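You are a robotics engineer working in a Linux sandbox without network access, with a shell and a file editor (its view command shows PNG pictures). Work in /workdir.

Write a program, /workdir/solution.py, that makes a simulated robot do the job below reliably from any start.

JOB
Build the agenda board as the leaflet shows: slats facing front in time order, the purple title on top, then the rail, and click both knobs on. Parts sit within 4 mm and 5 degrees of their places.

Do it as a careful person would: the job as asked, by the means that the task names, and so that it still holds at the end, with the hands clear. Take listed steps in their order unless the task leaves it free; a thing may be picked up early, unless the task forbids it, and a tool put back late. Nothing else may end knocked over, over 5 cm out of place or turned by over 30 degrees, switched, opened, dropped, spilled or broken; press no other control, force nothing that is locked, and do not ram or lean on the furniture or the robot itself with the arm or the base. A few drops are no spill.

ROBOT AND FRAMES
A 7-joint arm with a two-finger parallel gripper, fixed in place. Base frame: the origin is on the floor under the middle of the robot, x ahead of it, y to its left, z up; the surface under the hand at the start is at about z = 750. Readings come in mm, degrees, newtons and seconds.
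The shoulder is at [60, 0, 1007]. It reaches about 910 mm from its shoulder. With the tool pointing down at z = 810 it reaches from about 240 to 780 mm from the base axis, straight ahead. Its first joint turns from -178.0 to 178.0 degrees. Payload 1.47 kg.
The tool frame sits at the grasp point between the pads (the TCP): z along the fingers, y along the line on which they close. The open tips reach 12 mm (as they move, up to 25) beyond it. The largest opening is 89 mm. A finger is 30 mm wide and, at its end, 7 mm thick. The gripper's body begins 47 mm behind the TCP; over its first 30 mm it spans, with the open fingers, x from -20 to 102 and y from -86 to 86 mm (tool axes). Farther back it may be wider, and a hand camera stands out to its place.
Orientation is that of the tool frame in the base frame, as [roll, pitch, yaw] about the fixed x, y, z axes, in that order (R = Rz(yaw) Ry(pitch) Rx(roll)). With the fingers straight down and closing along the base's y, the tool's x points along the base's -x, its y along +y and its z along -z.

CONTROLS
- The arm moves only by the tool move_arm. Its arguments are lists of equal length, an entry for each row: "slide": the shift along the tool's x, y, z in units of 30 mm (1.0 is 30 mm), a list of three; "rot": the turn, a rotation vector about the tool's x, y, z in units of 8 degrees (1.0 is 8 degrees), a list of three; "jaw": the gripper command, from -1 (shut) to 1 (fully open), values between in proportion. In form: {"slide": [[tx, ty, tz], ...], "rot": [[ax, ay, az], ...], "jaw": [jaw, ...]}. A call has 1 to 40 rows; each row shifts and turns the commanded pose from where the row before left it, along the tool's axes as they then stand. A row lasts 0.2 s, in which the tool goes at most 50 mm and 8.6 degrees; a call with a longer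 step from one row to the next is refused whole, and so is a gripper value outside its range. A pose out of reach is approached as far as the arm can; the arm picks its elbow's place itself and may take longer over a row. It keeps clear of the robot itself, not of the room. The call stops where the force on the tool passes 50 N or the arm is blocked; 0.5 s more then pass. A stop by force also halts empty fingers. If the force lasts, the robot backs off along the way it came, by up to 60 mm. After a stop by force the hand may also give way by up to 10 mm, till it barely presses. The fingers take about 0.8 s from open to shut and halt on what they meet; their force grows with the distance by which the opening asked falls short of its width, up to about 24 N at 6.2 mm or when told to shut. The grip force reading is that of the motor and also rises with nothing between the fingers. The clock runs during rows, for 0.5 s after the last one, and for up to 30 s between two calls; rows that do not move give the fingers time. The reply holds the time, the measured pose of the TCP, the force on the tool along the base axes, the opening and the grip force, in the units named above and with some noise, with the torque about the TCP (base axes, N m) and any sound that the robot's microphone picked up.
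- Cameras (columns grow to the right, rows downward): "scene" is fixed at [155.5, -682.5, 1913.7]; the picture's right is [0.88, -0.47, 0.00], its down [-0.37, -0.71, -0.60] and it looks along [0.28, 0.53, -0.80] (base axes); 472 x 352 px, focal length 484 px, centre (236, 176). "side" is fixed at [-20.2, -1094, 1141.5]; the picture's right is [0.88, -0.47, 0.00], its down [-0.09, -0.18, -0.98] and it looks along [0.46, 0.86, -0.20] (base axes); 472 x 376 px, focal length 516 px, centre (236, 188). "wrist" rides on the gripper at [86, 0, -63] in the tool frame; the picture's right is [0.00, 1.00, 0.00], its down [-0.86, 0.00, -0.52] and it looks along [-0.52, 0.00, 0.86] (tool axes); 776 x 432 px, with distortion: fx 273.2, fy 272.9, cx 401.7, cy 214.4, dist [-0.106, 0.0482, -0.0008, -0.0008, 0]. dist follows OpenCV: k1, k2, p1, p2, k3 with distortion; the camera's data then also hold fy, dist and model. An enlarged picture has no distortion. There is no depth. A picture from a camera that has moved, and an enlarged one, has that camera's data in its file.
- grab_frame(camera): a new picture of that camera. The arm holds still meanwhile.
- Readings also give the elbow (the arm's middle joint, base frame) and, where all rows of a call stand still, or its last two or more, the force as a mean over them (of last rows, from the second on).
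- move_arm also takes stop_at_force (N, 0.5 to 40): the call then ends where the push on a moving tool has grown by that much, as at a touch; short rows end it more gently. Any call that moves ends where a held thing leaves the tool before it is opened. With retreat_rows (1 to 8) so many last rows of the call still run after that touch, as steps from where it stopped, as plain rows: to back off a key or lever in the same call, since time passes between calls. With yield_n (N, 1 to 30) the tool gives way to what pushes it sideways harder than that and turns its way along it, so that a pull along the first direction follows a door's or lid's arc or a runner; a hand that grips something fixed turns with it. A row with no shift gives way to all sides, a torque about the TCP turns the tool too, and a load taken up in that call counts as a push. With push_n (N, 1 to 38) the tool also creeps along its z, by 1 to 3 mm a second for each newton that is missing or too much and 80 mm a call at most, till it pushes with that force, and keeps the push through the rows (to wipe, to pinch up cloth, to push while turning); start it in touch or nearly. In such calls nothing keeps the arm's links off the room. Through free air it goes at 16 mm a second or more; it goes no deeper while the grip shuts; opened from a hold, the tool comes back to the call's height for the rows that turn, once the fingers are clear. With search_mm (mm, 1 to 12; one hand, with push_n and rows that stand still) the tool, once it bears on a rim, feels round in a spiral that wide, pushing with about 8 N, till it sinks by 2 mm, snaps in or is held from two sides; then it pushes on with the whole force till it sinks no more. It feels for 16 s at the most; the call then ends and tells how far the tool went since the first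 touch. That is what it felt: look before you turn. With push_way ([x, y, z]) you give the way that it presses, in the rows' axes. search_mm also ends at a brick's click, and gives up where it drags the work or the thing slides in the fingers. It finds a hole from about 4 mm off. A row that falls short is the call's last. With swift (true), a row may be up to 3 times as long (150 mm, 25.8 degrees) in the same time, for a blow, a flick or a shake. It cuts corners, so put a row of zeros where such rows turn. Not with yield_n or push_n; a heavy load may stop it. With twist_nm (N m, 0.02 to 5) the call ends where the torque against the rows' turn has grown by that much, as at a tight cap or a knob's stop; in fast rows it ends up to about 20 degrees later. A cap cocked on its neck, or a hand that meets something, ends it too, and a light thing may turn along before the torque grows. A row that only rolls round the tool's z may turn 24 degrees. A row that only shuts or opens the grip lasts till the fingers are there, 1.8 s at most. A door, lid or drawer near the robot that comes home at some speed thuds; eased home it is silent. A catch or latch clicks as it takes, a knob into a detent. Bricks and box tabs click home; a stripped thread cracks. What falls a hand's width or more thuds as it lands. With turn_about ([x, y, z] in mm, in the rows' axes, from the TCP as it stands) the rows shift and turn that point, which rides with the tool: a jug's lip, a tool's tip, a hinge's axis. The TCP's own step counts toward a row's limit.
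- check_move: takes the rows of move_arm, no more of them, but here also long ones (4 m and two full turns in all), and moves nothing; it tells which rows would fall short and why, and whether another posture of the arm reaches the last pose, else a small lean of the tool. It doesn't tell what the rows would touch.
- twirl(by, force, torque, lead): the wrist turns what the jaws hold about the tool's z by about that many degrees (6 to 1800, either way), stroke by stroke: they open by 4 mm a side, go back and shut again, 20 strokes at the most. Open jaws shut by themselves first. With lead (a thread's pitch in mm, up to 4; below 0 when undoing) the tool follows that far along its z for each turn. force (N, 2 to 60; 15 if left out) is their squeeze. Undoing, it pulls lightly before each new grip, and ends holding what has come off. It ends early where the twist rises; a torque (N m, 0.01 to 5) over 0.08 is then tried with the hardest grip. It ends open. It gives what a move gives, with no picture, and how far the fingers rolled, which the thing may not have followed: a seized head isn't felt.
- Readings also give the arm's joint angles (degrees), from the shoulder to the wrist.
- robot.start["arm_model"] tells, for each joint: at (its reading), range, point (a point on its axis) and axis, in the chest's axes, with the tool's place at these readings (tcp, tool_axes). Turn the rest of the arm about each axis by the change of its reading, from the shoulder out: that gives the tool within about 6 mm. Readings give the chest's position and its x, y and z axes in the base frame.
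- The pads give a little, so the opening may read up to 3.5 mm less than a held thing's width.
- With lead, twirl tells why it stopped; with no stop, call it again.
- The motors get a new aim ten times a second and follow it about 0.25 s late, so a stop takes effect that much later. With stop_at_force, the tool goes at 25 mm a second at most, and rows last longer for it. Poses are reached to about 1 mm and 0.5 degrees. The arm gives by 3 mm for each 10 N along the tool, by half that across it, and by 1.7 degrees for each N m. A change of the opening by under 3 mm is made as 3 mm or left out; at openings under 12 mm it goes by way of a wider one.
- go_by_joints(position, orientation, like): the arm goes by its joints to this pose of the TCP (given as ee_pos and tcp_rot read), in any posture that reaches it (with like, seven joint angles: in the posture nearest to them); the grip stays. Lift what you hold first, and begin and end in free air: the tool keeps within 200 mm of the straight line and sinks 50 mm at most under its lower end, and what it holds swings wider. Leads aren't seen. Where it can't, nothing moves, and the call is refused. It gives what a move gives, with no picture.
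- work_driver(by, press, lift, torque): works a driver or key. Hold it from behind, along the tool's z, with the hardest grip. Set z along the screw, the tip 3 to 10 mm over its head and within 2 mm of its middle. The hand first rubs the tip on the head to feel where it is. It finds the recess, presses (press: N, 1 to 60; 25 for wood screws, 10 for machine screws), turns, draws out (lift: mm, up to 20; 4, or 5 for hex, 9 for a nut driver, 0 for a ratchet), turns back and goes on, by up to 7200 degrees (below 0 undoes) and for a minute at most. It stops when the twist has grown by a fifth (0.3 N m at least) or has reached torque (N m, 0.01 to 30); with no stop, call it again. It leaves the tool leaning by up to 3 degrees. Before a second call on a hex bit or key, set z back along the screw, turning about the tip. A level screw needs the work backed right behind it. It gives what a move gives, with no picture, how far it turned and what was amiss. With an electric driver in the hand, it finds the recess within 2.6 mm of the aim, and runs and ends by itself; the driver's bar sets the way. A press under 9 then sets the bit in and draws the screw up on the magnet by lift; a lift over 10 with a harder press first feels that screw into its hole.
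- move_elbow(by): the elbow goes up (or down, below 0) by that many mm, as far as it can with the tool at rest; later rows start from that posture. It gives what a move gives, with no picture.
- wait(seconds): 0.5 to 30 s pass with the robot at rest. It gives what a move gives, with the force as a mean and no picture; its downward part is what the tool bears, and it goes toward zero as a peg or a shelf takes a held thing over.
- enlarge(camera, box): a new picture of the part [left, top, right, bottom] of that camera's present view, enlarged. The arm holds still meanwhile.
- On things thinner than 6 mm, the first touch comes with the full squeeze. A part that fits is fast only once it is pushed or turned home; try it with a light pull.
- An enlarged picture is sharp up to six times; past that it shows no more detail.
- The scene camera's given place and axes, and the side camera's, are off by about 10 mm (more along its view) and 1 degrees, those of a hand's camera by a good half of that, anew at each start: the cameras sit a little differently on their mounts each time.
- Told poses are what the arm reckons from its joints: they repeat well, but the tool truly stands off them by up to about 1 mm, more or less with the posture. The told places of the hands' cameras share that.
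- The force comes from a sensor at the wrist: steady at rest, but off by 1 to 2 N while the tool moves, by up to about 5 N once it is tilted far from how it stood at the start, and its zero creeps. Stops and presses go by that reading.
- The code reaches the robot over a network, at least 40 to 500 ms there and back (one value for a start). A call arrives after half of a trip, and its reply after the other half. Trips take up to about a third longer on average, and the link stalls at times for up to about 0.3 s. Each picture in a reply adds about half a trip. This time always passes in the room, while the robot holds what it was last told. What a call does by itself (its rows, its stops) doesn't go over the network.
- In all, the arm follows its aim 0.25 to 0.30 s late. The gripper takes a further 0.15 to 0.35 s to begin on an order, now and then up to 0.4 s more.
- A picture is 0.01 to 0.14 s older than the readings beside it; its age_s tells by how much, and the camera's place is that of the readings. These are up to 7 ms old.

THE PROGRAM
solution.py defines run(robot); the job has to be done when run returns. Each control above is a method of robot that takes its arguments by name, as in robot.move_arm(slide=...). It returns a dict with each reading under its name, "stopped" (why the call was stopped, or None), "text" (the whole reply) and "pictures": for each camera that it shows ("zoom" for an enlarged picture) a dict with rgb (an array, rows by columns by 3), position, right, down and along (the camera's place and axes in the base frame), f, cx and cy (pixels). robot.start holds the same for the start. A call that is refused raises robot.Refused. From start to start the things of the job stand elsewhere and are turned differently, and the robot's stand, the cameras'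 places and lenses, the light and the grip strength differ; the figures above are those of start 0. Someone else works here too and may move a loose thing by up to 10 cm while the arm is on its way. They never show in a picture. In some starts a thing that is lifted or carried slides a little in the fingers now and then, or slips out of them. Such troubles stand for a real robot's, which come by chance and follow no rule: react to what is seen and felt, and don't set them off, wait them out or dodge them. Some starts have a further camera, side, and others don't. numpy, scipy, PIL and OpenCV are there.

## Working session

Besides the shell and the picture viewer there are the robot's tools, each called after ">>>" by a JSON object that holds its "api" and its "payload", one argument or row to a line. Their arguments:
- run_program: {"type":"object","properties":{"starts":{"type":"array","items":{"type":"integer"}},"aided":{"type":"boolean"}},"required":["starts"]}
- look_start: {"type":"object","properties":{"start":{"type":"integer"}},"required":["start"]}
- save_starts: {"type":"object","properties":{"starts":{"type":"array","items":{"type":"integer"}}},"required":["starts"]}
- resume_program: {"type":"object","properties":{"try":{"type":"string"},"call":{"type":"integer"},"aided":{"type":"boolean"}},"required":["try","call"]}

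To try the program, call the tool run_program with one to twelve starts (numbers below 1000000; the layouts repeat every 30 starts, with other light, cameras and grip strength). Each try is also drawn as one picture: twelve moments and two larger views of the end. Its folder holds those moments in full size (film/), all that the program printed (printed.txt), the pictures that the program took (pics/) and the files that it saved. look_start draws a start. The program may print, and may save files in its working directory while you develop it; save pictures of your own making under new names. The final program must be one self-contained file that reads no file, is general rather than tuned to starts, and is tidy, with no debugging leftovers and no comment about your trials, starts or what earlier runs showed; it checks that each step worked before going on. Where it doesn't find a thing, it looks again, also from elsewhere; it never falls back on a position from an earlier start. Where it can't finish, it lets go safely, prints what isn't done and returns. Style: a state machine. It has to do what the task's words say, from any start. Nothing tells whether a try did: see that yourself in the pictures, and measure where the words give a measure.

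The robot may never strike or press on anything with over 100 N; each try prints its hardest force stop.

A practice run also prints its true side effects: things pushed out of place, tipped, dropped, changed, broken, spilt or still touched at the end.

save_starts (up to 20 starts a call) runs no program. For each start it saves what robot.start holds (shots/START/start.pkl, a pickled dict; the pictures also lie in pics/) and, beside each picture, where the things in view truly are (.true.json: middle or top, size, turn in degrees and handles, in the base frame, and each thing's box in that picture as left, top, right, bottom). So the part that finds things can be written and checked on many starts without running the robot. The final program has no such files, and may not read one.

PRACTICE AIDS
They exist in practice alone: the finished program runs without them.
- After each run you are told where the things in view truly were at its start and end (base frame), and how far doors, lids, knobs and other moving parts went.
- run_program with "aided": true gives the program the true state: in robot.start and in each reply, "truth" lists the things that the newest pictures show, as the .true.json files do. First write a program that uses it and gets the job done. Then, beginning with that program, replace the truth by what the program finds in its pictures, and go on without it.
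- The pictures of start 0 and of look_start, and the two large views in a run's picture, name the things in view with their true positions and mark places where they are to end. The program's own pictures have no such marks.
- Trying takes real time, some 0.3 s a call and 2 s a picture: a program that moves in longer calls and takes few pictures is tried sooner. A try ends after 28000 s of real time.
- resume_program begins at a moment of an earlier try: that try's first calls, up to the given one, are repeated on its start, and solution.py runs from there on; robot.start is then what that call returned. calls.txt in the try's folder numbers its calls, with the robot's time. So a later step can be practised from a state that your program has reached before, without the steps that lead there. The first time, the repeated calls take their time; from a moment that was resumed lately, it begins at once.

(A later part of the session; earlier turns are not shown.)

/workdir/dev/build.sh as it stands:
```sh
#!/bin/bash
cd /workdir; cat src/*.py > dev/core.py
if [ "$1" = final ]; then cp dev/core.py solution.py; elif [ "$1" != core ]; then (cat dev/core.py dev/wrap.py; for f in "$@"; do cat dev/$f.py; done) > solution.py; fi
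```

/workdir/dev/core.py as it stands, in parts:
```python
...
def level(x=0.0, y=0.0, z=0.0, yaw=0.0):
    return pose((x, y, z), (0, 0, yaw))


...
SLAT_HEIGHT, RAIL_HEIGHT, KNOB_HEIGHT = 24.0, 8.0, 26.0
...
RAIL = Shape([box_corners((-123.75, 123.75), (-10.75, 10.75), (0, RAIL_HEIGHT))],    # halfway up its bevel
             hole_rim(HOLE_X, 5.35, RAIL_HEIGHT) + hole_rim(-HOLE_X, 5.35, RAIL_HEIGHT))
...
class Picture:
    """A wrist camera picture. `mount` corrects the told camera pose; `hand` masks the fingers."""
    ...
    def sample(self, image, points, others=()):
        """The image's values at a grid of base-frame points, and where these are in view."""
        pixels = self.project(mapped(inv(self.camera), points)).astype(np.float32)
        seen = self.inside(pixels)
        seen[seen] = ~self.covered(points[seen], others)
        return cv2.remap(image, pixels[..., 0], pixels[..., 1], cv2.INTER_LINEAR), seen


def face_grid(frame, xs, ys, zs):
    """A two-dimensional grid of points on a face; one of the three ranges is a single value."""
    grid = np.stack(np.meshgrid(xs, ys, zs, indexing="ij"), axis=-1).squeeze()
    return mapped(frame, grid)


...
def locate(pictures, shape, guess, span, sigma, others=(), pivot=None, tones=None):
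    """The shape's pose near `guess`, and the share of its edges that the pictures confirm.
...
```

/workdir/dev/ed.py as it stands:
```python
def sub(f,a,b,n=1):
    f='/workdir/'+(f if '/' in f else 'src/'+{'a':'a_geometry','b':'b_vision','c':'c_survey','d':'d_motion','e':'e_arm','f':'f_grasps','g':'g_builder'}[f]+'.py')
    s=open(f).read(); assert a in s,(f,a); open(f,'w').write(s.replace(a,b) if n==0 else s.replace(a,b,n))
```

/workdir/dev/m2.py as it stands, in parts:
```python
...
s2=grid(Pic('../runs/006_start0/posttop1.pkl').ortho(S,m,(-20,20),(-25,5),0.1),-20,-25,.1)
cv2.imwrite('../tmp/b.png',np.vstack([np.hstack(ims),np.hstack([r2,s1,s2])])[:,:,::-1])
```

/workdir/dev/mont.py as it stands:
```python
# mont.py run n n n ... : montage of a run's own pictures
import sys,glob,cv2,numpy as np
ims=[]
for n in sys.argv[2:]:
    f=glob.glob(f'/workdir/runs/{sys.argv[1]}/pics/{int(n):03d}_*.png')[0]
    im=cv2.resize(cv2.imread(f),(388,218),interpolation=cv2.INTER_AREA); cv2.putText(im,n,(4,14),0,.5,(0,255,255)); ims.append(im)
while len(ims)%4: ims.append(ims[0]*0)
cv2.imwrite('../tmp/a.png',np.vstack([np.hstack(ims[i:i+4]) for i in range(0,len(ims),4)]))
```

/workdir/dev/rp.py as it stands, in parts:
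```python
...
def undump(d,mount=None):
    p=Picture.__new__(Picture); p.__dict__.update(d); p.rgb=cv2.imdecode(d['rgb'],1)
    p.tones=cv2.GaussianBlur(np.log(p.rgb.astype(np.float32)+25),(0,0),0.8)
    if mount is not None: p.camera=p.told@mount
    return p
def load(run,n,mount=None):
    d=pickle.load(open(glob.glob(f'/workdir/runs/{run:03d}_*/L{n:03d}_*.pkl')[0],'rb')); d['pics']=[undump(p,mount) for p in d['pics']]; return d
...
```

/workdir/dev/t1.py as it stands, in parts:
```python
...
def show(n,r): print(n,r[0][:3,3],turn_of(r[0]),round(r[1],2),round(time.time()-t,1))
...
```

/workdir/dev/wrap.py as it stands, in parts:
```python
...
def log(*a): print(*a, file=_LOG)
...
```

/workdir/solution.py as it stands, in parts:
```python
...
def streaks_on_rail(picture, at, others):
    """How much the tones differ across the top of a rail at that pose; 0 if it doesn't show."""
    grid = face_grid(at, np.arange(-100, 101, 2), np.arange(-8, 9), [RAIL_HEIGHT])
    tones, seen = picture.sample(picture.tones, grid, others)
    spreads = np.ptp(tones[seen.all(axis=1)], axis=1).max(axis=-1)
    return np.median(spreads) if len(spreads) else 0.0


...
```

```bash
cd /workdir/dev; cat > ends.py <<'EOF'
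# ends.py pattern : first and last film frame of each try
import sys,glob,cv2,numpy as np
ims=[]
for d in sorted(glob.glob(f'/workdir/runs/{sys.argv[1]}')):
    fs=sorted(glob.glob(d+'/film/*.png'))
    for f in (fs[0],fs[-1]):
        im=cv2.imread(f); im=cv2.resize(im,(400,298),interpolation=cv2.INTER_AREA)
        cv2.putText(im,d.split('start')[-1]+' '+f.split('_')[-1][:-4],(4,16),0,.55,(0,255,255),2); ims.append(im)
while len(ims)%4: ims.append(ims[0]*0)
cv2.imwrite('../tmp/b.png',np.vstack([np.hstack(ims[i:i+4]) for i in range(0,len(ims),4)]))
EOF
python3 ends.py '052_*'; for s in 247 245; do ls ../runs/052_start$s/pics | grep png | tr '\n' ' '; echo; done
```

```text
000_scene.png 000_side.png 000_wrist.png 006_wrist.png 009_wrist.png 011_zoom.png 014_zoom.png 016_zoom.png 019_zoom.png 022_zoom.png 024_zoom.png 028_zoom.png 033_zoom.png 034_zoom.png 039_zoom.png 040_zoom.png 046_zoom.png 047_zoom.png 054_zoom.png 055_zoom.png 058_zoom.png 064_zoom.png 065_zoom.png 069_zoom.png 070_zoom.png 076_zoom.png 077_zoom.png 083_zoom.png 084_zoom.png 087_zoom.png 088_zoom.png 090_zoom.png 091_zoom.png 093_zoom.png 097_zoom.png 102_zoom.png 106_zoom.png 120_zoom.png 121_zoom.png 127_zoom.png 131_zoom.png 135_zoom.png 139_zoom.png 150_zoom.png 151_zoom.png 155_zoom.png 158_zoom.png 163_zoom.png 166_zoom.png 178_zoom.png 179_zoom.png 183_zoom.png 187_zoom.png 192_zoom.png 195_zoom.png 207_zoom.png 208_zoom.png 210_zoom.png 212_zoom.png 214_zoom.png 217_wrist.png 219_wrist.png 221_wrist.png 224_zoom.png 228_zoom.png 232_zoom.png 234_zoom.png 245_zoom.png 246_zoom.png 252_zoom.png 255_zoom.png 259_zoom.png 262_zoom.png 276_zoom.png 277_zoom.png 279_zoom.png 283_zoom.png 287_zoom.png 290_zoom.png 301_zoom.png 302_zoom.png 307_zoom.png 308_zoom.png 311_zoom.png 314_zoom.png 318_zoom.png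 319_zoom.png 321_zoom.png 322_zoom.png 325_zoom.png 326_zoom.png 331_zoom.png 333_zoom.png 335_zoom.png 336_wrist.png 339_zoom.png 343_zoom.png 346_zoom.png 359_zoom.png 360_zoom.png 362_zoom.png 363_wrist.png 366_zoom.png 371_zoom.png 374_zoom.png 383_zoom.png 384_zoom.png 
000_scene.png 000_side.png 000_wrist.png 006_wrist.png 009_wrist.png 011_zoom.png 019_zoom.png 022_zoom.png 032_zoom.png 035_zoom.png 037_zoom.png 041_zoom.png 047_zoom.png 048_zoom.png 052_zoom.png 053_zoom.png 057_zoom.png 058_zoom.png 065_zoom.png 066_zoom.png 069_zoom.png 074_zoom.png 075_zoom.png 079_zoom.png 080_zoom.png 086_zoom.png 087_zoom.png 093_zoom.png 094_zoom.png 096_zoom.png 097_zoom.png 100_zoom.png 101_zoom.png 103_zoom.png 107_zoom.png 112_zoom.png 122_zoom.png 124_zoom.png 125_wrist.png 129_zoom.png 134_zoom.png 137_zoom.png 151_zoom.png 152_zoom.png 154_zoom.png 158_zoom.png 162_zoom.png 167_zoom.png 180_zoom.png 181_zoom.png 187_zoom.png 191_zoom.png 195_zoom.png 199_zoom.png 210_zoom.png 211_zoom.png 213_zoom.png 216_zoom.png 221_zoom.png 225_zoom.png 236_zoom.png 237_zoom.png 242_zoom.png 247_zoom.png 251_zoom.png 254_zoom.png 265_zoom.png 266_zoom.png 268_zoom.png 271_zoom.png 276_zoom.png 280_zoom.png 292_zoom.png 293_zoom.png 298_zoom.png 301_zoom.png 306_zoom.png 309_zoom.png 319_zoom.png 320_zoom.png 322_zoom.png 324_zoom.png 327_zoom.png 331_zoom.png 335_zoom.png 336_zoom.png 338_zoom.png 342_zoom.png 346_zoom.png 347_zoom.png 350_zoom.png 351_zoom.png 354_zoom.png 355_zoom.png 360_zoom.png 361_zoom.png 363_zoom.png 364_wrist.png 368_zoom.png 372_zoom.png 375_zoom.png 386_zoom.png 387_zoom.png 389_zoom.png 391_zoom.png 393_zoom.png 395_wrist.png 397_wrist.png 399_wrist.png 401_zoom.png 402_wrist.png 406_zoom.png 410_zoom.png 414_zoom.png 425_zoom.png 426_zoom.png 
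```

View /workdir/tmp/b.png

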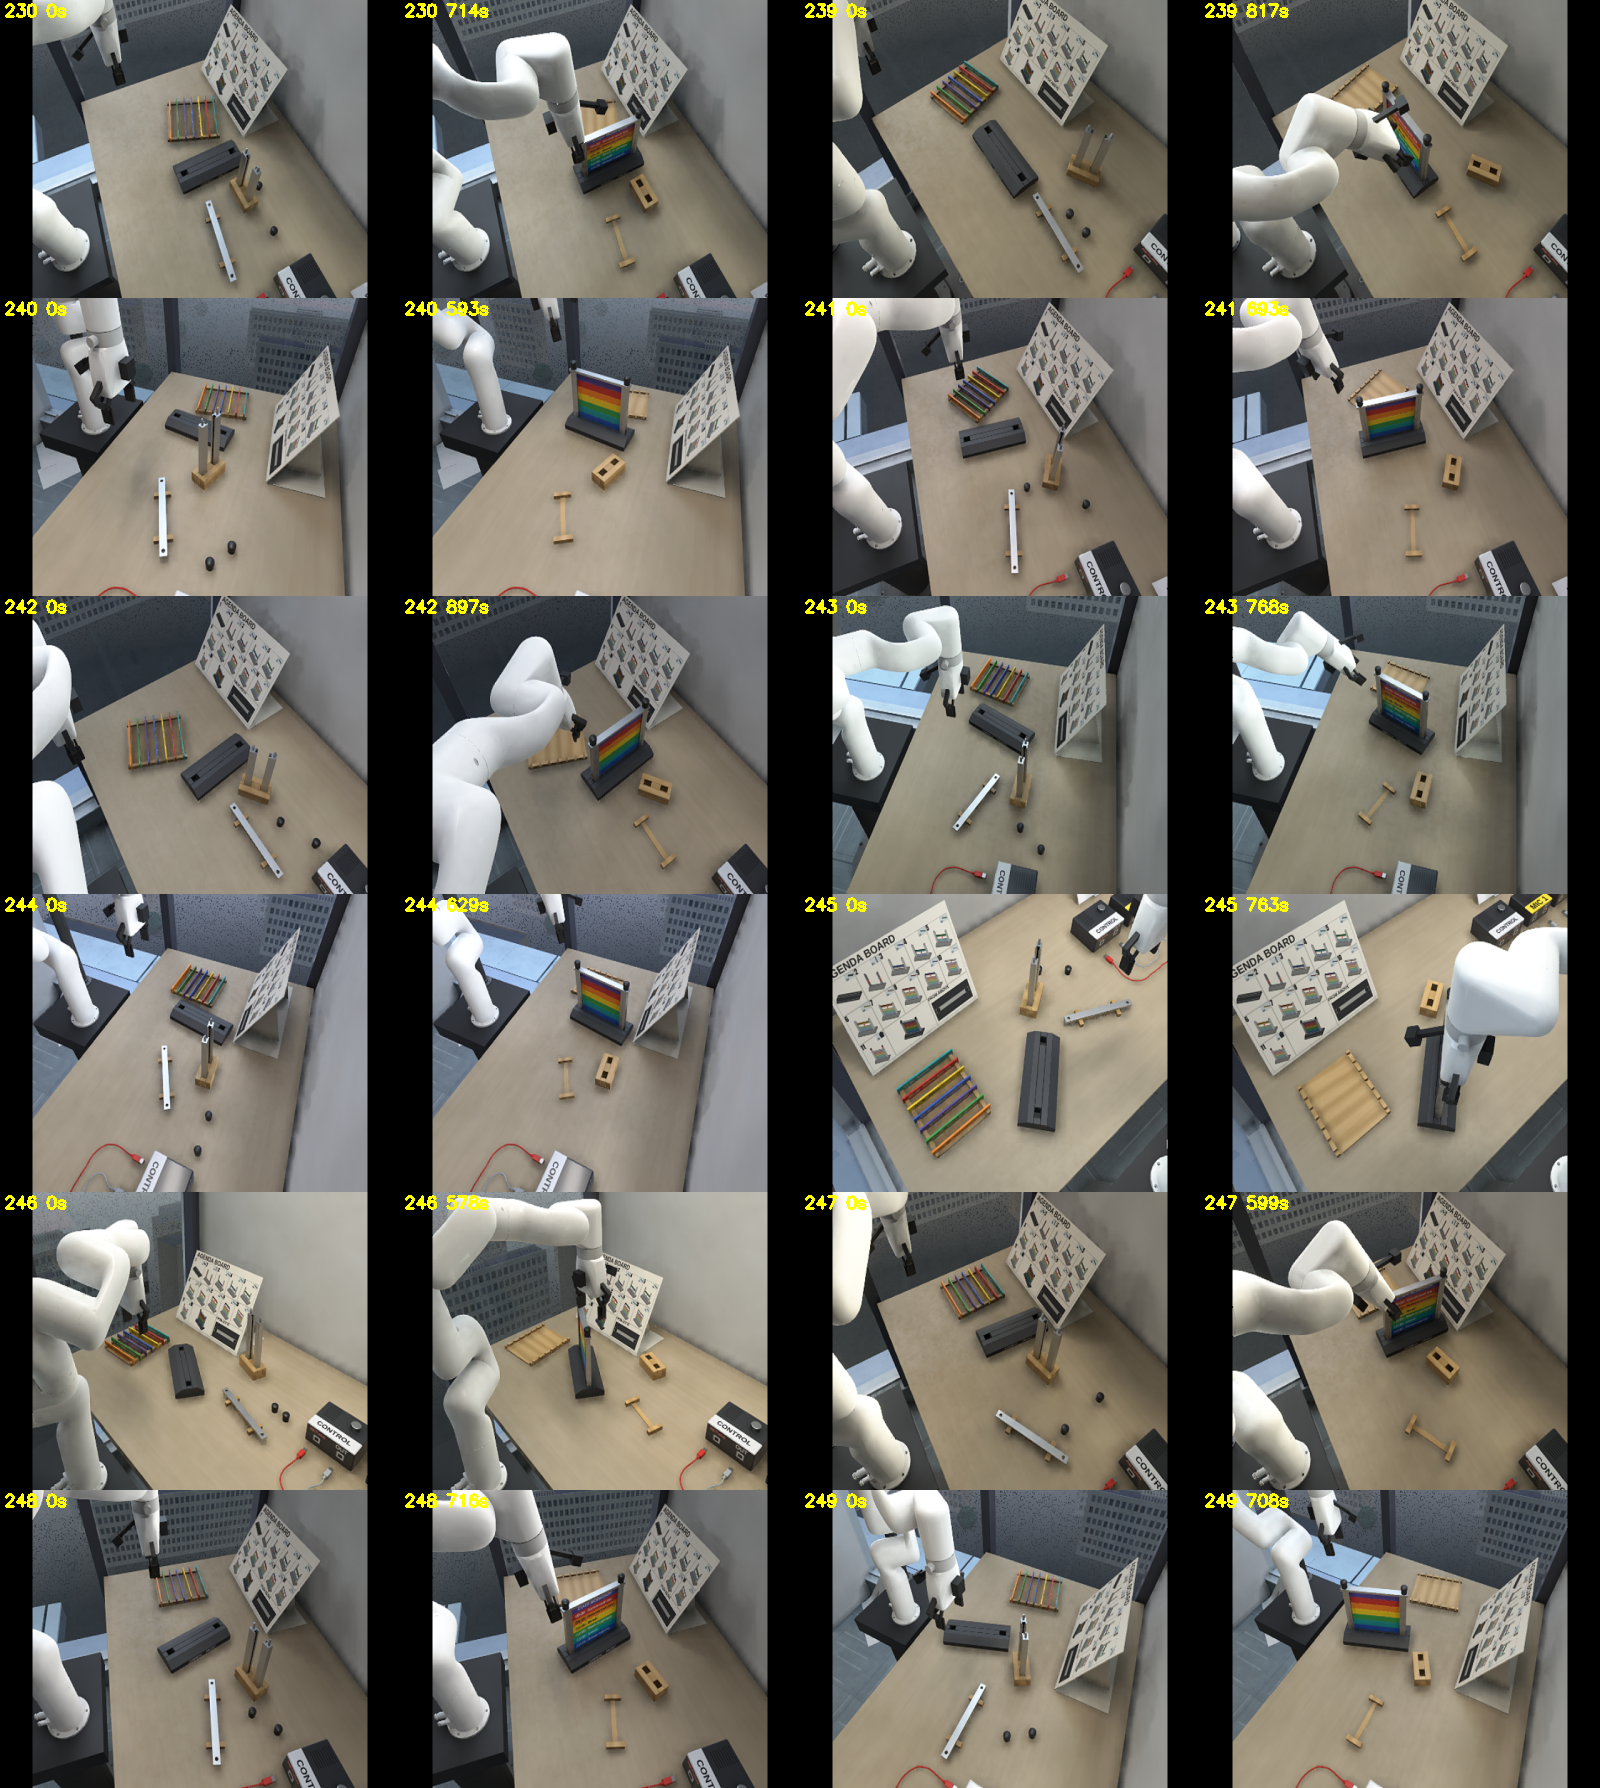

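```bash
cd /workdir/dev; python3 mont.py 052_start247 208 210 212 214 217 219 221 224; cp ../tmp/a.png ../tmp/a1.png; python3 mont.py 052_start245 112 122 124 129 324 327 331 335 336 338 342 346 347 350 351 354 389 391 393 395 397 399 401 406; python3 -c "
import cv2,numpy as np
cv2.imwrite('../tmp/a.png',np.vstack([cv2.imread('../tmp/a1.png'),cv2.imread('../tmp/a.png')]))"
```

```text
(no output)
```

View /workdir/tmp/a.png

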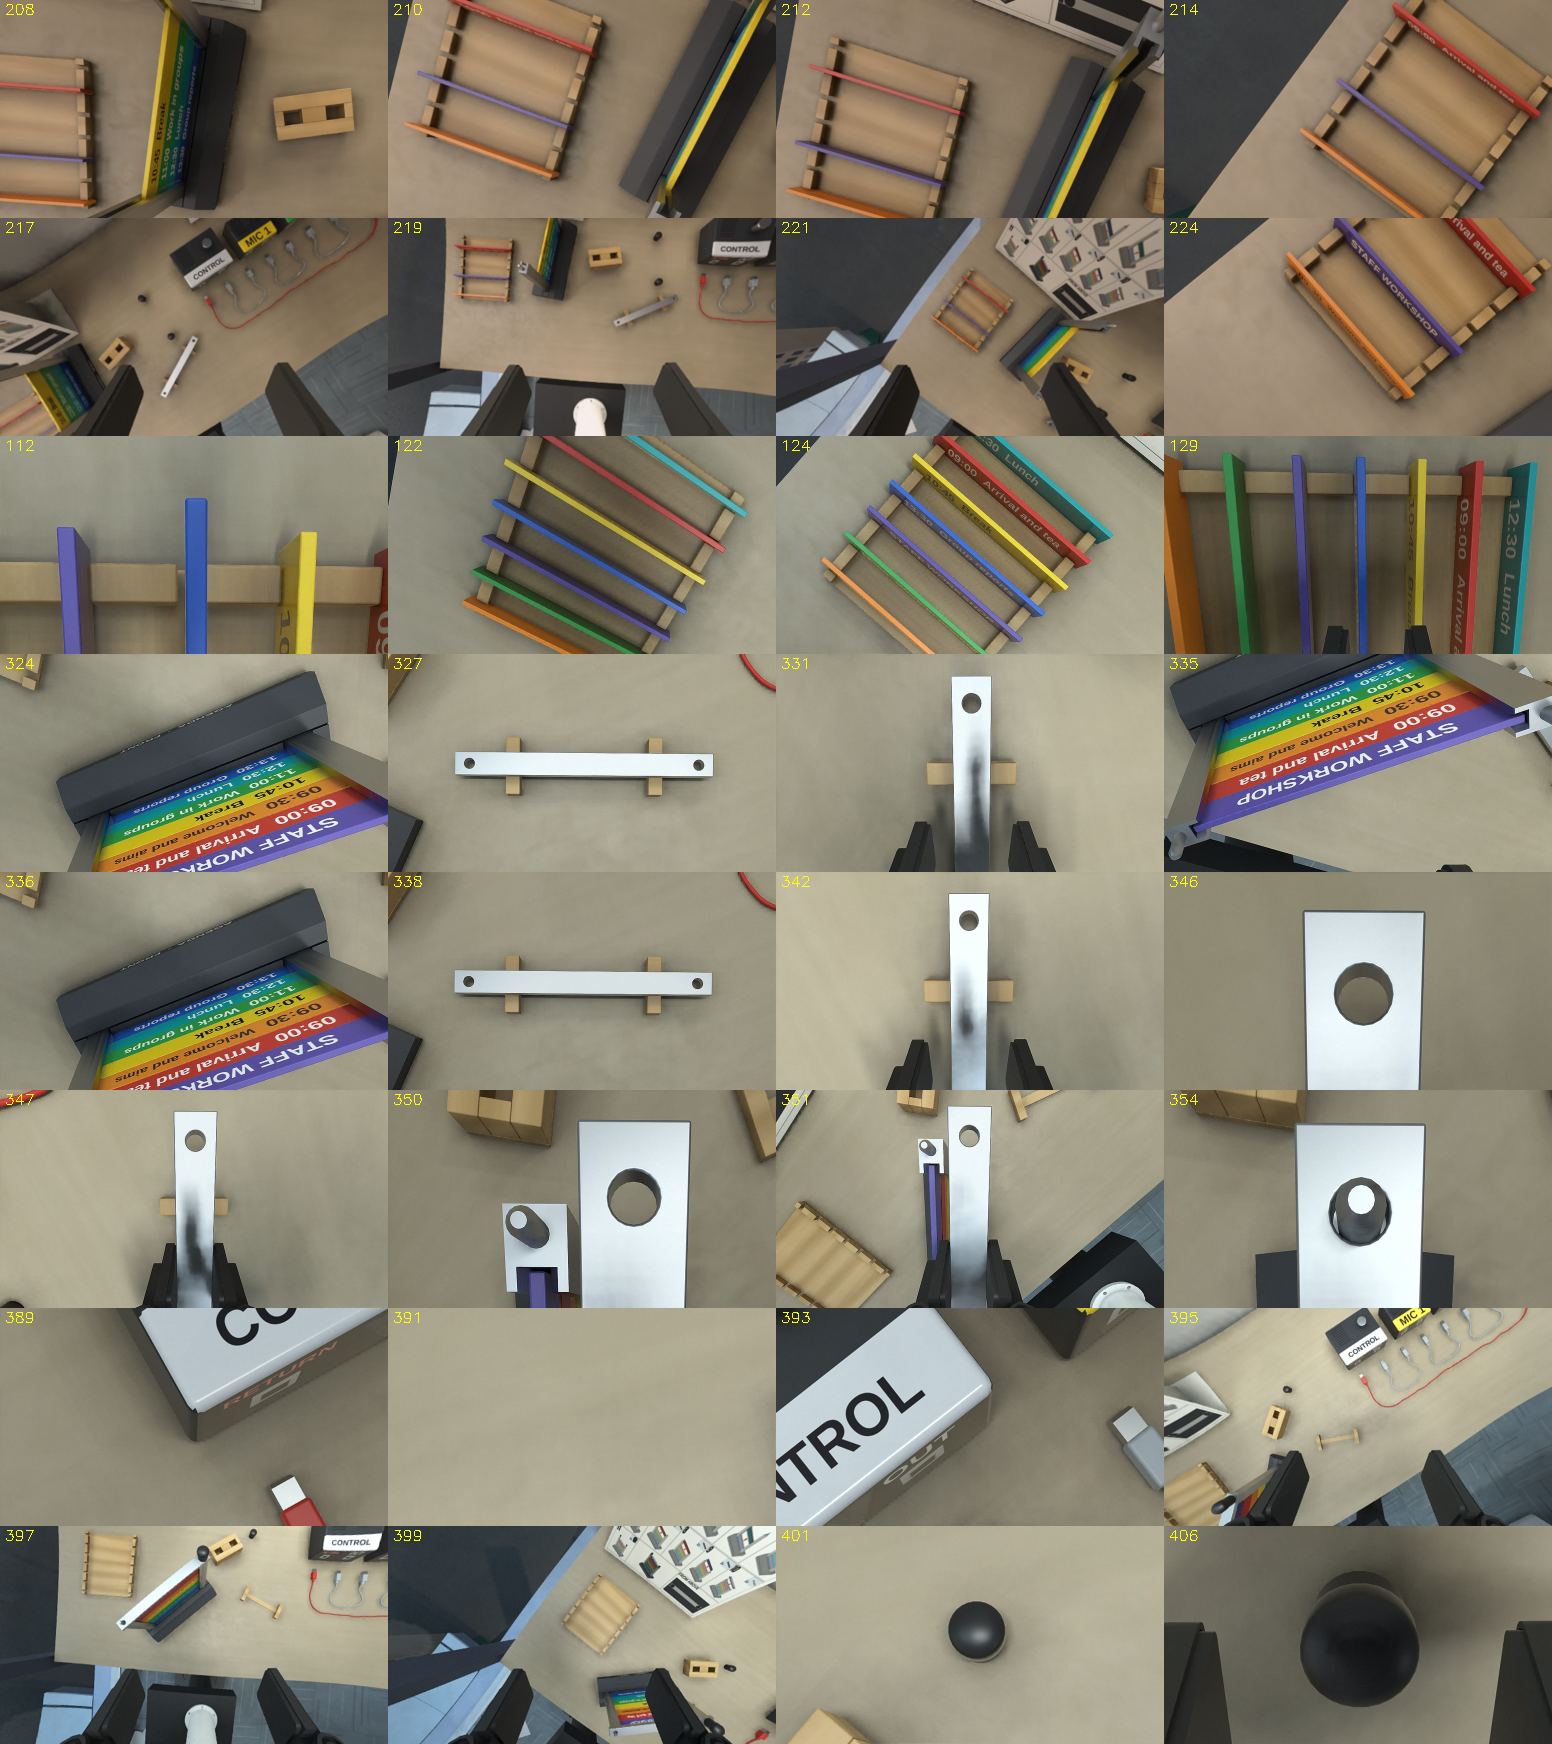

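```bash
cd /workdir/dev; cat railsup.py; cat wrap.py | head -90; ls *.py | tr '\n' ' '; cat ../runs/052_start245/pics/331_zoom.json
```

```text
import glob,re,numpy as np,sys,collections
S=collections.defaultdict(list)
shape=sys.argv[1]
for f in sorted(glob.glob('/workdir/runs/0*/log.txt')):
    run=f.split('/')[-2]
    if int(run[:3])<int(sys.argv[2]): continue
    st=nm=''; best=None
    for l in open(f):
        if l.startswith('=='):
            if best: S[st].append((*best,run))
            p=l.split(); st,nm=p[1],p[2]; best=None
        m=re.match(r'  L(\d+)_%s sup ([\d.]+) d \[(.*?)\]'%shape,l)
        if m and nm==shape.lower() and (not best or float(m[2])>best[0]): best=(float(m[2]),int(m[1]),[round(float(x)) for x in m[3].split()])
for st,v in S.items():
    print(st,len(v),np.percentile([a[0] for a in v],[0,5,25,50]).round(2),' '.join(f'{a[3][:3]}/{a[3][9:]}:{a[1]}={a[0]}' for a in sorted(v)[:6]))
print(np.percentile([abs(a[2][0]) for a in S['FIND']],[50,75,90,95,100]))


# ======================= dev instrumentation =======================
import pickle as _pk, time as _time, traceback as _tb
np.set_printoptions(precision=2, suppress=True, linewidth=200)
_LOG = open('log.txt', 'w', buffering=1)
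_N = dict(call=0, loc=0, pic=0, t=0.0, t0=_time.time())
def log(*a): print(*a, file=_LOG)
def _fmt(T): return f'{T[:3,3]} r{Rotation.from_matrix(T[:3,:3]).as_euler("xyz",degrees=True)}'
_SH = {id(v): k for k, v in globals().items() if isinstance(v, Shape)}
def overlay(pic, shape, frames, others=()):
    im = pic.rgb[:, :, ::-1].copy()
    for fr, col in frames:
        s = Sight(pic, shape, fr, others)
        for u, v in pic.project(mapped(inv(pic.camera) @ fr, s.points)) if len(s.points) else ():
            cv2.circle(im, (int(u * 16), int(v * 16)), 14, col, -1, cv2.LINE_AA, 4)
    return im
def _dump(pic):
    d = dict(pic.__dict__); d.pop('tones'); d['rgb'] = cv2.imencode('.png', pic.rgb)[1]; return d
_locate = locate
def locate(pictures, shape, guess, span, sigma, others=(), pivot=None, tones=None):
    t = _time.time(); at, sup = _locate(pictures, shape, guess, span, sigma, others, pivot, tones)
    _N['loc'] += 1; n = f"L{_N['loc']:03d}_{_SH.get(id(shape))}"
    P = pivot if pivot is not None else guess @ pose(shape.middle); d = inv(P) @ at @ inv(guess) @ P
    log(f'  {n} sup {sup:.2f} d {d[:3,3]} r {turn_of(d)} at {_fmt(at)} {_time.time()-t:.1f}s')
    cv2.imwrite(n + '.jpg', overlay(pictures[0], shape, [(guess, (0, 0, 255)), (at, (0, 255, 0))], others))
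    _pk.dump(dict(pics=[_dump(p) for p in pictures], shape=_SH.get(id(shape)), guess=guess, span=span, sigma=sigma, others=others, pivot=pivot,
                  tones=tones is not None, name=_B.step.name if _B.step else None, white=_B.plan_view.colour, at=at, sup=sup), open(n + '.pkl', 'wb'))
    return at, sup
_calibrate = calibrate
def calibrate(*a):
    r = _calibrate(*a); log('  calib', r[0][:3, 3], turn_of(r[0]), _fmt(r[1]), round(r[2], 2)); return r
_con = Sight.contrast
def _con2(*a):
    r = _con(*a); log('  contrast', round(float(r), 2)); return r
Sight.contrast = _con2
_pc = print_contrast
def print_contrast(*a):
    r = _pc(*a); log('  print', round(float(r), 3)); return r
_spot = Survey.spot
def _spot2(self, *a, **k):
    t = _time.time(); r = _spot(self, *a, **k); log('  spot', a[0], ' '.join(f'({p[0,3]:.0f},{p[1,3]:.0f},{bearing(p[:3,0]):.0f})' for p in r[:5]), f'{_time.time()-t:.1f}s'); return r
Survey.spot = _spot2
_route = plan_route
def plan_route(*a, **k):
    t = _time.time(); r = _route(*a, **k)
    log('  route', None if r is None else [l[-1][:3, 3].round() for l in r], f'{_time.time()-t:.1f}s'); return r
class _Proxy:
    def __init__(s, r): s._r = r; s.start = r.start; s.Refused = r.Refused
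    def __getattr__(s, n):
        f = getattr(s._r, n)
        def g(**k):
            r = f(**k); _N['call'] += 1
            for ln in r['text'].split('\n'):
                if 'leant' in ln or 'out of reach' in ln: log('   ?? text', ln[:150])
            if 'ee_pos' in r:
                _N['t'] = r['time']
                log(f"   #{_N['call']} {r['time']} {n[:4]}{len(k.get('slide',()))} {k.get('stop_at_force','')} {r['ee_pos']} {r['tcp_rot']} F{r['contact_force']} w{r['width']} j{[round(j) for j in r['joint angles']]} e{[round(j) for j in r['elbow']]} {r.get('heard','')} {(r['stopped'] or '')[:70]}")
            else:
                p = list(r['pictures'].values())[0]; log(f"   #{_N['call']} {n} {k.get('box','')} {p['rgb'].shape} f{p['f']}")
            for t in (r.get('truth') or ()) if _N.get('truth', 1) else ():
                key = (t['name'], tuple(t['centre']), t.get('yaw'), t.get('tilt'))
                if key not in _SEEN and any(w in t['name'] for w in ('slat', 'post', 'rail', 'knob', 'plinth')): _SEEN.add(key); log('     truth', *key)
            return r
        return g
_SEEN = set()
for _s in State:
    if hasattr(Builder, _s.name.lower()):
        def _w(f, nm):
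            def g(self):
                log(f"== {nm} {self.step.name if self.step else ''} call {_N['call']} real {_time.time()-_N['t0']:.0f}")
                try: r = f(self)
                except Trouble as e: log('!! TROUBLE', nm, e); raise
                if nm == 'SURVEY': _pk.dump([_dump(p) for p in self.plan_view.pictures], open(f'survey{self.surveys}.pkl', 'wb'))
                if nm == 'STUDY': _pk.dump((self.arm.mount, self.plinth, self.plan_view.colour), open('study.pkl', 'wb'))
                if nm == 'PLAN' and self.move: log('  grasp', _fmt(self.move.grasp.frame), 'lean', self.move.grasp.lean, 'direct', self.move.direct)
                return r
            return g
        setattr(Builder, _s.name.lower(), _w(getattr(Builder, _s.name.lower()), _s.name))
def run(robot):
    global _B
    _B = Builder(_Proxy(robot))
    try: _B.run()
    except Exception: log(_tb.format_exc()); print(_tb.format_exc()[-600:])
    log('END real', round(_time.time() - _N['t0']), 'sim', _N['t'])
base.py cams.py core.py e1.py e2.py ed.py ends.py exp1.py exp2.py exp3.py exp4.py exp5.py fk.py inject.py kc.py layouts.py m1.py m2.py meas.py mont.py ov.py p60.py r1.py r2.py r3.py r4.py railsup.py raw.py reach.py rp.py scan.py sink.py slips.py sm.py summ.py t1.py t10.py t11.py t12.py t13.py t14.py t15.py t16.py t17.py t18.py t19.py t2.py t20.py t21.py t22.py t23.py t24.py t3.py t30.py t31.py t32.py t33.py t34.py t35.py t36.py t37.py t38.py t39.py t4.py t40.py t41.py t42.py t43.py t44.py t45.py t46.py t47.py t48.py t49.py t5.py t6.py t60.py t61.py t62.py t63.py t7.py t8.py t9.py tile.py wrap.py x1.py zoom.py {"position": [559.0, -105.3, 903.2], "right": [0.9229, -0.3851, -0.0012], "down": [-0.3775, -0.9053, 0.1949], "along": [-0.0762, -0.1794, -0.9809], "f": 422.2, "cx": 390.5, "cy":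 262.4, "age_s": 0.106}
```

```bash
cd /workdir/dev; grep -l streak *.py; cat t63.py; sed -n 1,40p rp.py
```

```text
core.py
r4.py
import core, sys, numpy as np
from core import *
np.set_printoptions(precision=0,suppress=True,linewidth=200)
_r=core.plan_route
def pr(start,goal,carried,obst,**k):
    r=_r(start,goal,carried,obst,**k)
    if r is None:
        e=np.array([start,goal])
        print('NOROUTE',start[:3,3],start[:3,2]*100,goal[:3,3],goal[:3,2]*100,'bend',wrist_bend(e),'roll',wrist_roll(e),'gaps',gaps(body_boxes(e,carried),obst))
        wb,wr=core.wrist_bend,core.wrist_roll
        core.wrist_bend=lambda t:wb(t)*0+50
        r2=_r(start,goal,carried,obst,**k); core.wrist_bend=wb
        print(' without bend rule:',None if r2 is None else [(l[-1][:3,3],wb(l).min().round()) for l in r2])
        L=line_between(start,goal,20,4,unwind=True); print(wb(L)); print(wr(L))
    return r
core.plan_route=pr
exec(open('t21.py').read())
from core import *
import pickle,glob,time
np.set_printoptions(precision=2,suppress=True,linewidth=200)
def undump(d,mount=None):
    p=Picture.__new__(Picture); p.__dict__.update(d); p.rgb=cv2.imdecode(d['rgb'],1)
    p.tones=cv2.GaussianBlur(np.log(p.rgb.astype(np.float32)+25),(0,0),0.8)
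    if mount is not None: p.camera=p.told@mount
    return p
def load(run,n,mount=None):
    d=pickle.load(open(glob.glob(f'/workdir/runs/{run:03d}_*/L{n:03d}_*.pkl')[0],'rb')); d['pics']=[undump(p,mount) for p in d['pics']]; return d
def fmt(T): return f'{T[:3,3]} r{Rotation.from_matrix(T[:3,:3]).as_euler("xyz",degrees=True)}'
def overlay(pic, shape, frames, others=()):
    im = pic.rgb[:, :, ::-1].copy()
    for fr, col in frames:
        s = Sight(pic, shape, fr, others)
        for u, v in pic.project(mapped(inv(pic.camera) @ fr, s.points)) if len(s.points) else ():
            cv2.circle(im, (int(u * 16), int(v * 16)), 14, col, -1, cv2.LINE_AA, 4)
    return im
```

```bash
cd /workdir/dev; ./build.sh core; cat r4.py; cat > r5.py <<'EOF'
from rp import *
import re,collections
def spreads(p,at,others):
    grid = face_grid(at, np.arange(-100, 101, 2), np.arange(-8, 9), [RAIL_HEIGHT])
    tones, seen = p.sample(p.tones, grid, others)
    s=np.ptp(tones[seen.all(axis=1)], axis=1).max(axis=-1)
    return np.percentile(s,[10,20,30,50]) if len(s) else np.zeros(4)
S=collections.defaultdict(list)
for f in sorted(glob.glob('/workdir/runs/0*/log.txt')):
    run=f.split('/')[-2]
    if int(run[:3])<40: continue
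    st=nm=''
    for l in open(f):
        if l.startswith('=='): st,nm=l.split()[1:3]
        m=re.match(r'  L(\d+)_RAIL sup ([\d.]+)',l)
        if m and nm=='rail' and st in('FIND','PICK','CHECK') and float(m[2])>.45:
            fn=f[:-7]+f'L{m[1]}_RAIL.pkl'
            try: d=pickle.load(open(fn,'rb'))
            except Exception: continue
            if len(d['pics'])!=1 or d['at'][2,2]<.7: continue
            S[st].append((spreads(undump(d['pics'][0]),d['at'],d['others']),run,m[1],m[2]))
for st,v in S.items():
    print(st,len(v))
    for a in sorted(v,key=lambda a:-a[0][3])[:7]: print('   ',*a)
EOF
timeout 500 python3 r5.py
```

```text
from rp import *
import re
for f in sorted(glob.glob('/workdir/runs/04[3-8]*/log.txt')):
    run=f.split('/')[-2]; st=''
    for l in open(f):
        if l.startswith('=='): st=l.split()[1]
        m=re.match(r'  L(\d+)_RAIL sup ([\d.]+)',l)
        if m and st=='FIND':
            try: d=pickle.load(open(f'/workdir/runs/{run}/L{m[1]}_RAIL.pkl','rb'))
            except FileNotFoundError: continue
            p=undump(d['pics'][0]); out=[]
            for sh in (0,-55,55):
                g=(d['guess'] if '198' not in run else d['guess'])@level(sh*('198' not in run))
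                t=time.time()
                at,s=locate([p],RAIL,g,(65,20,0,0,0,7),(65,20,.7,.2,.2,7),d['others'],RAIL.centre(g))
                out.append(f"{s:.2f}/{difference(at,d['at'])[0]:.1f}")
            print(run,m[2],*out,round(streaks_on_rail(p,at,d['others']),2),round(time.time()-t,1))
FIND 92
    [0.06 0.06 0.07 0.07] 043_start165 112 0.89
    [0.06 0.06 0.07 0.07] 044_start172 081 0.92
    [0.06 0.06 0.06 0.07] 050_start216 081 0.94
    [0.05 0.06 0.06 0.07] 050_start224 089 0.89
    [0.05 0.06 0.06 0.07] 050_start224 100 0.79
    [0.05 0.06 0.06 0.07] 050_start224 104 0.79
    [0.05 0.06 0.06 0.07] 045_start190 087 0.92
PICK 80
    [0.04 0.05 0.13 0.31] 043_start165 113 1.00
    [0.09 0.11 0.12 0.31] 049_start228 092 1.00
    [0.07 0.11 0.18 0.3 ] 044_start179 091 1.00
    [0.12 0.15 0.18 0.29] 050_start216 082 0.99
    [0.07 0.12 0.22 0.29] 044_start171 090 0.99
    [0.01 0.01 0.1  0.27] 049_start211 087 1.00
    [0.07 0.1  0.12 0.27] 049_start198 110 1.00
CHECK 74
    [0.75 0.91 1.02 1.14] 048_start198 124 0.50
    [0.55 0.58 0.7  0.86] 048_start198 126 0.56
    [0.08 0.09 0.09 0.09] 044_start179 097 0.91
    [0.06 0.07 0.08 0.08] 044_start174 094 0.91
    [0.04 0.05 0.05 0.08] 045_start185 090 0.86
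    [0.04 0.06 0.06 0.08] 049_start209 105 0.88
    [0.04 0.04 0.06 0.07] 050_start215 197 0.75
```

```bash
cd /workdir/dev; cat > r6.py <<'EOF'
from rp import *
import json
for n in (331,342):
    d=json.load(open(f'/workdir/runs/052_start245/pics/{n}_zoom.json')); d['rgb']=cv2.imread(f'/workdir/runs/052_start245/pics/{n}_zoom.png')[:,:,::-1]
    p=Picture(d,np.eye(4)); g=level(524,-187,764,-113)
    at,s=locate([p],RAIL,g,(8,8,8,0,0,3),(8,8,8,1,1,3))
    for lo,hi in((-100,100),):
        grid = face_grid(at, np.arange(lo, hi+1, 2), np.arange(-8, 9), [RAIL_HEIGHT])
        tones, seen = p.sample(p.tones, grid)
        sp=np.ptp(tones[seen.all(axis=1)], axis=1).max(axis=-1)
        print(n,round(s,2),len(sp),np.percentile(sp,[10,20,30,50]))
EOF
python3 r6.py
```

```text
331 0.99 47 [0.05 0.1  0.2  0.61]
342 1.0 47 [0.01 0.1  0.12 0.16]
```

```bash
cd /workdir/dev; cat > p61.py <<'EOF'
from ed import sub
sub('b', '''    """How much the tones differ across the top of a rail at that pose; 0 if it doesn't show."""
''', '''    """How much the tones differ across the top of a rail at that pose; 0 if it doesn't show. Its
    plainest stretch counts, since it mirrors the hand."""
''')
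sub('b', "return np.median(spreads) if len(spreads) else 0.0", "return np.percentile(spreads, 20) if len(spreads) else 0.0")
sub('g', "streaks_on_rail(picture, at, others) < 0.5", "streaks_on_rail(picture, at, others) < 0.35")
EOF
python3 p61.py; cd ..; cp solution.py tmp/final_052.py; dev/build.sh final; diff tmp/final_052.py solution.py; awk 'length > 110' solution.py; python3 -c "import solution"; cp solution.py tmp/final_053.py
```

```text
555c555,556
<     """How much the tones differ across the top of a rail at that pose; 0 if it doesn't show."""
---
>     """How much the tones differ across the top of a rail at that pose; 0 if it doesn't show. Its
>     plainest stretch counts, since it mirrors the hand."""
559c560
<     return np.median(spreads) if len(spreads) else 0.0
---
>     return np.percentile(spreads, 20) if len(spreads) else 0.0
1477c1478
<         return self.kind is POSTS or at[2, 2] < 0.7 or streaks_on_rail(picture, at, others) < 0.5
---
>         return self.kind is POSTS or at[2, 2] < 0.7 or streaks_on_rail(picture, at, others) < 0.35
```

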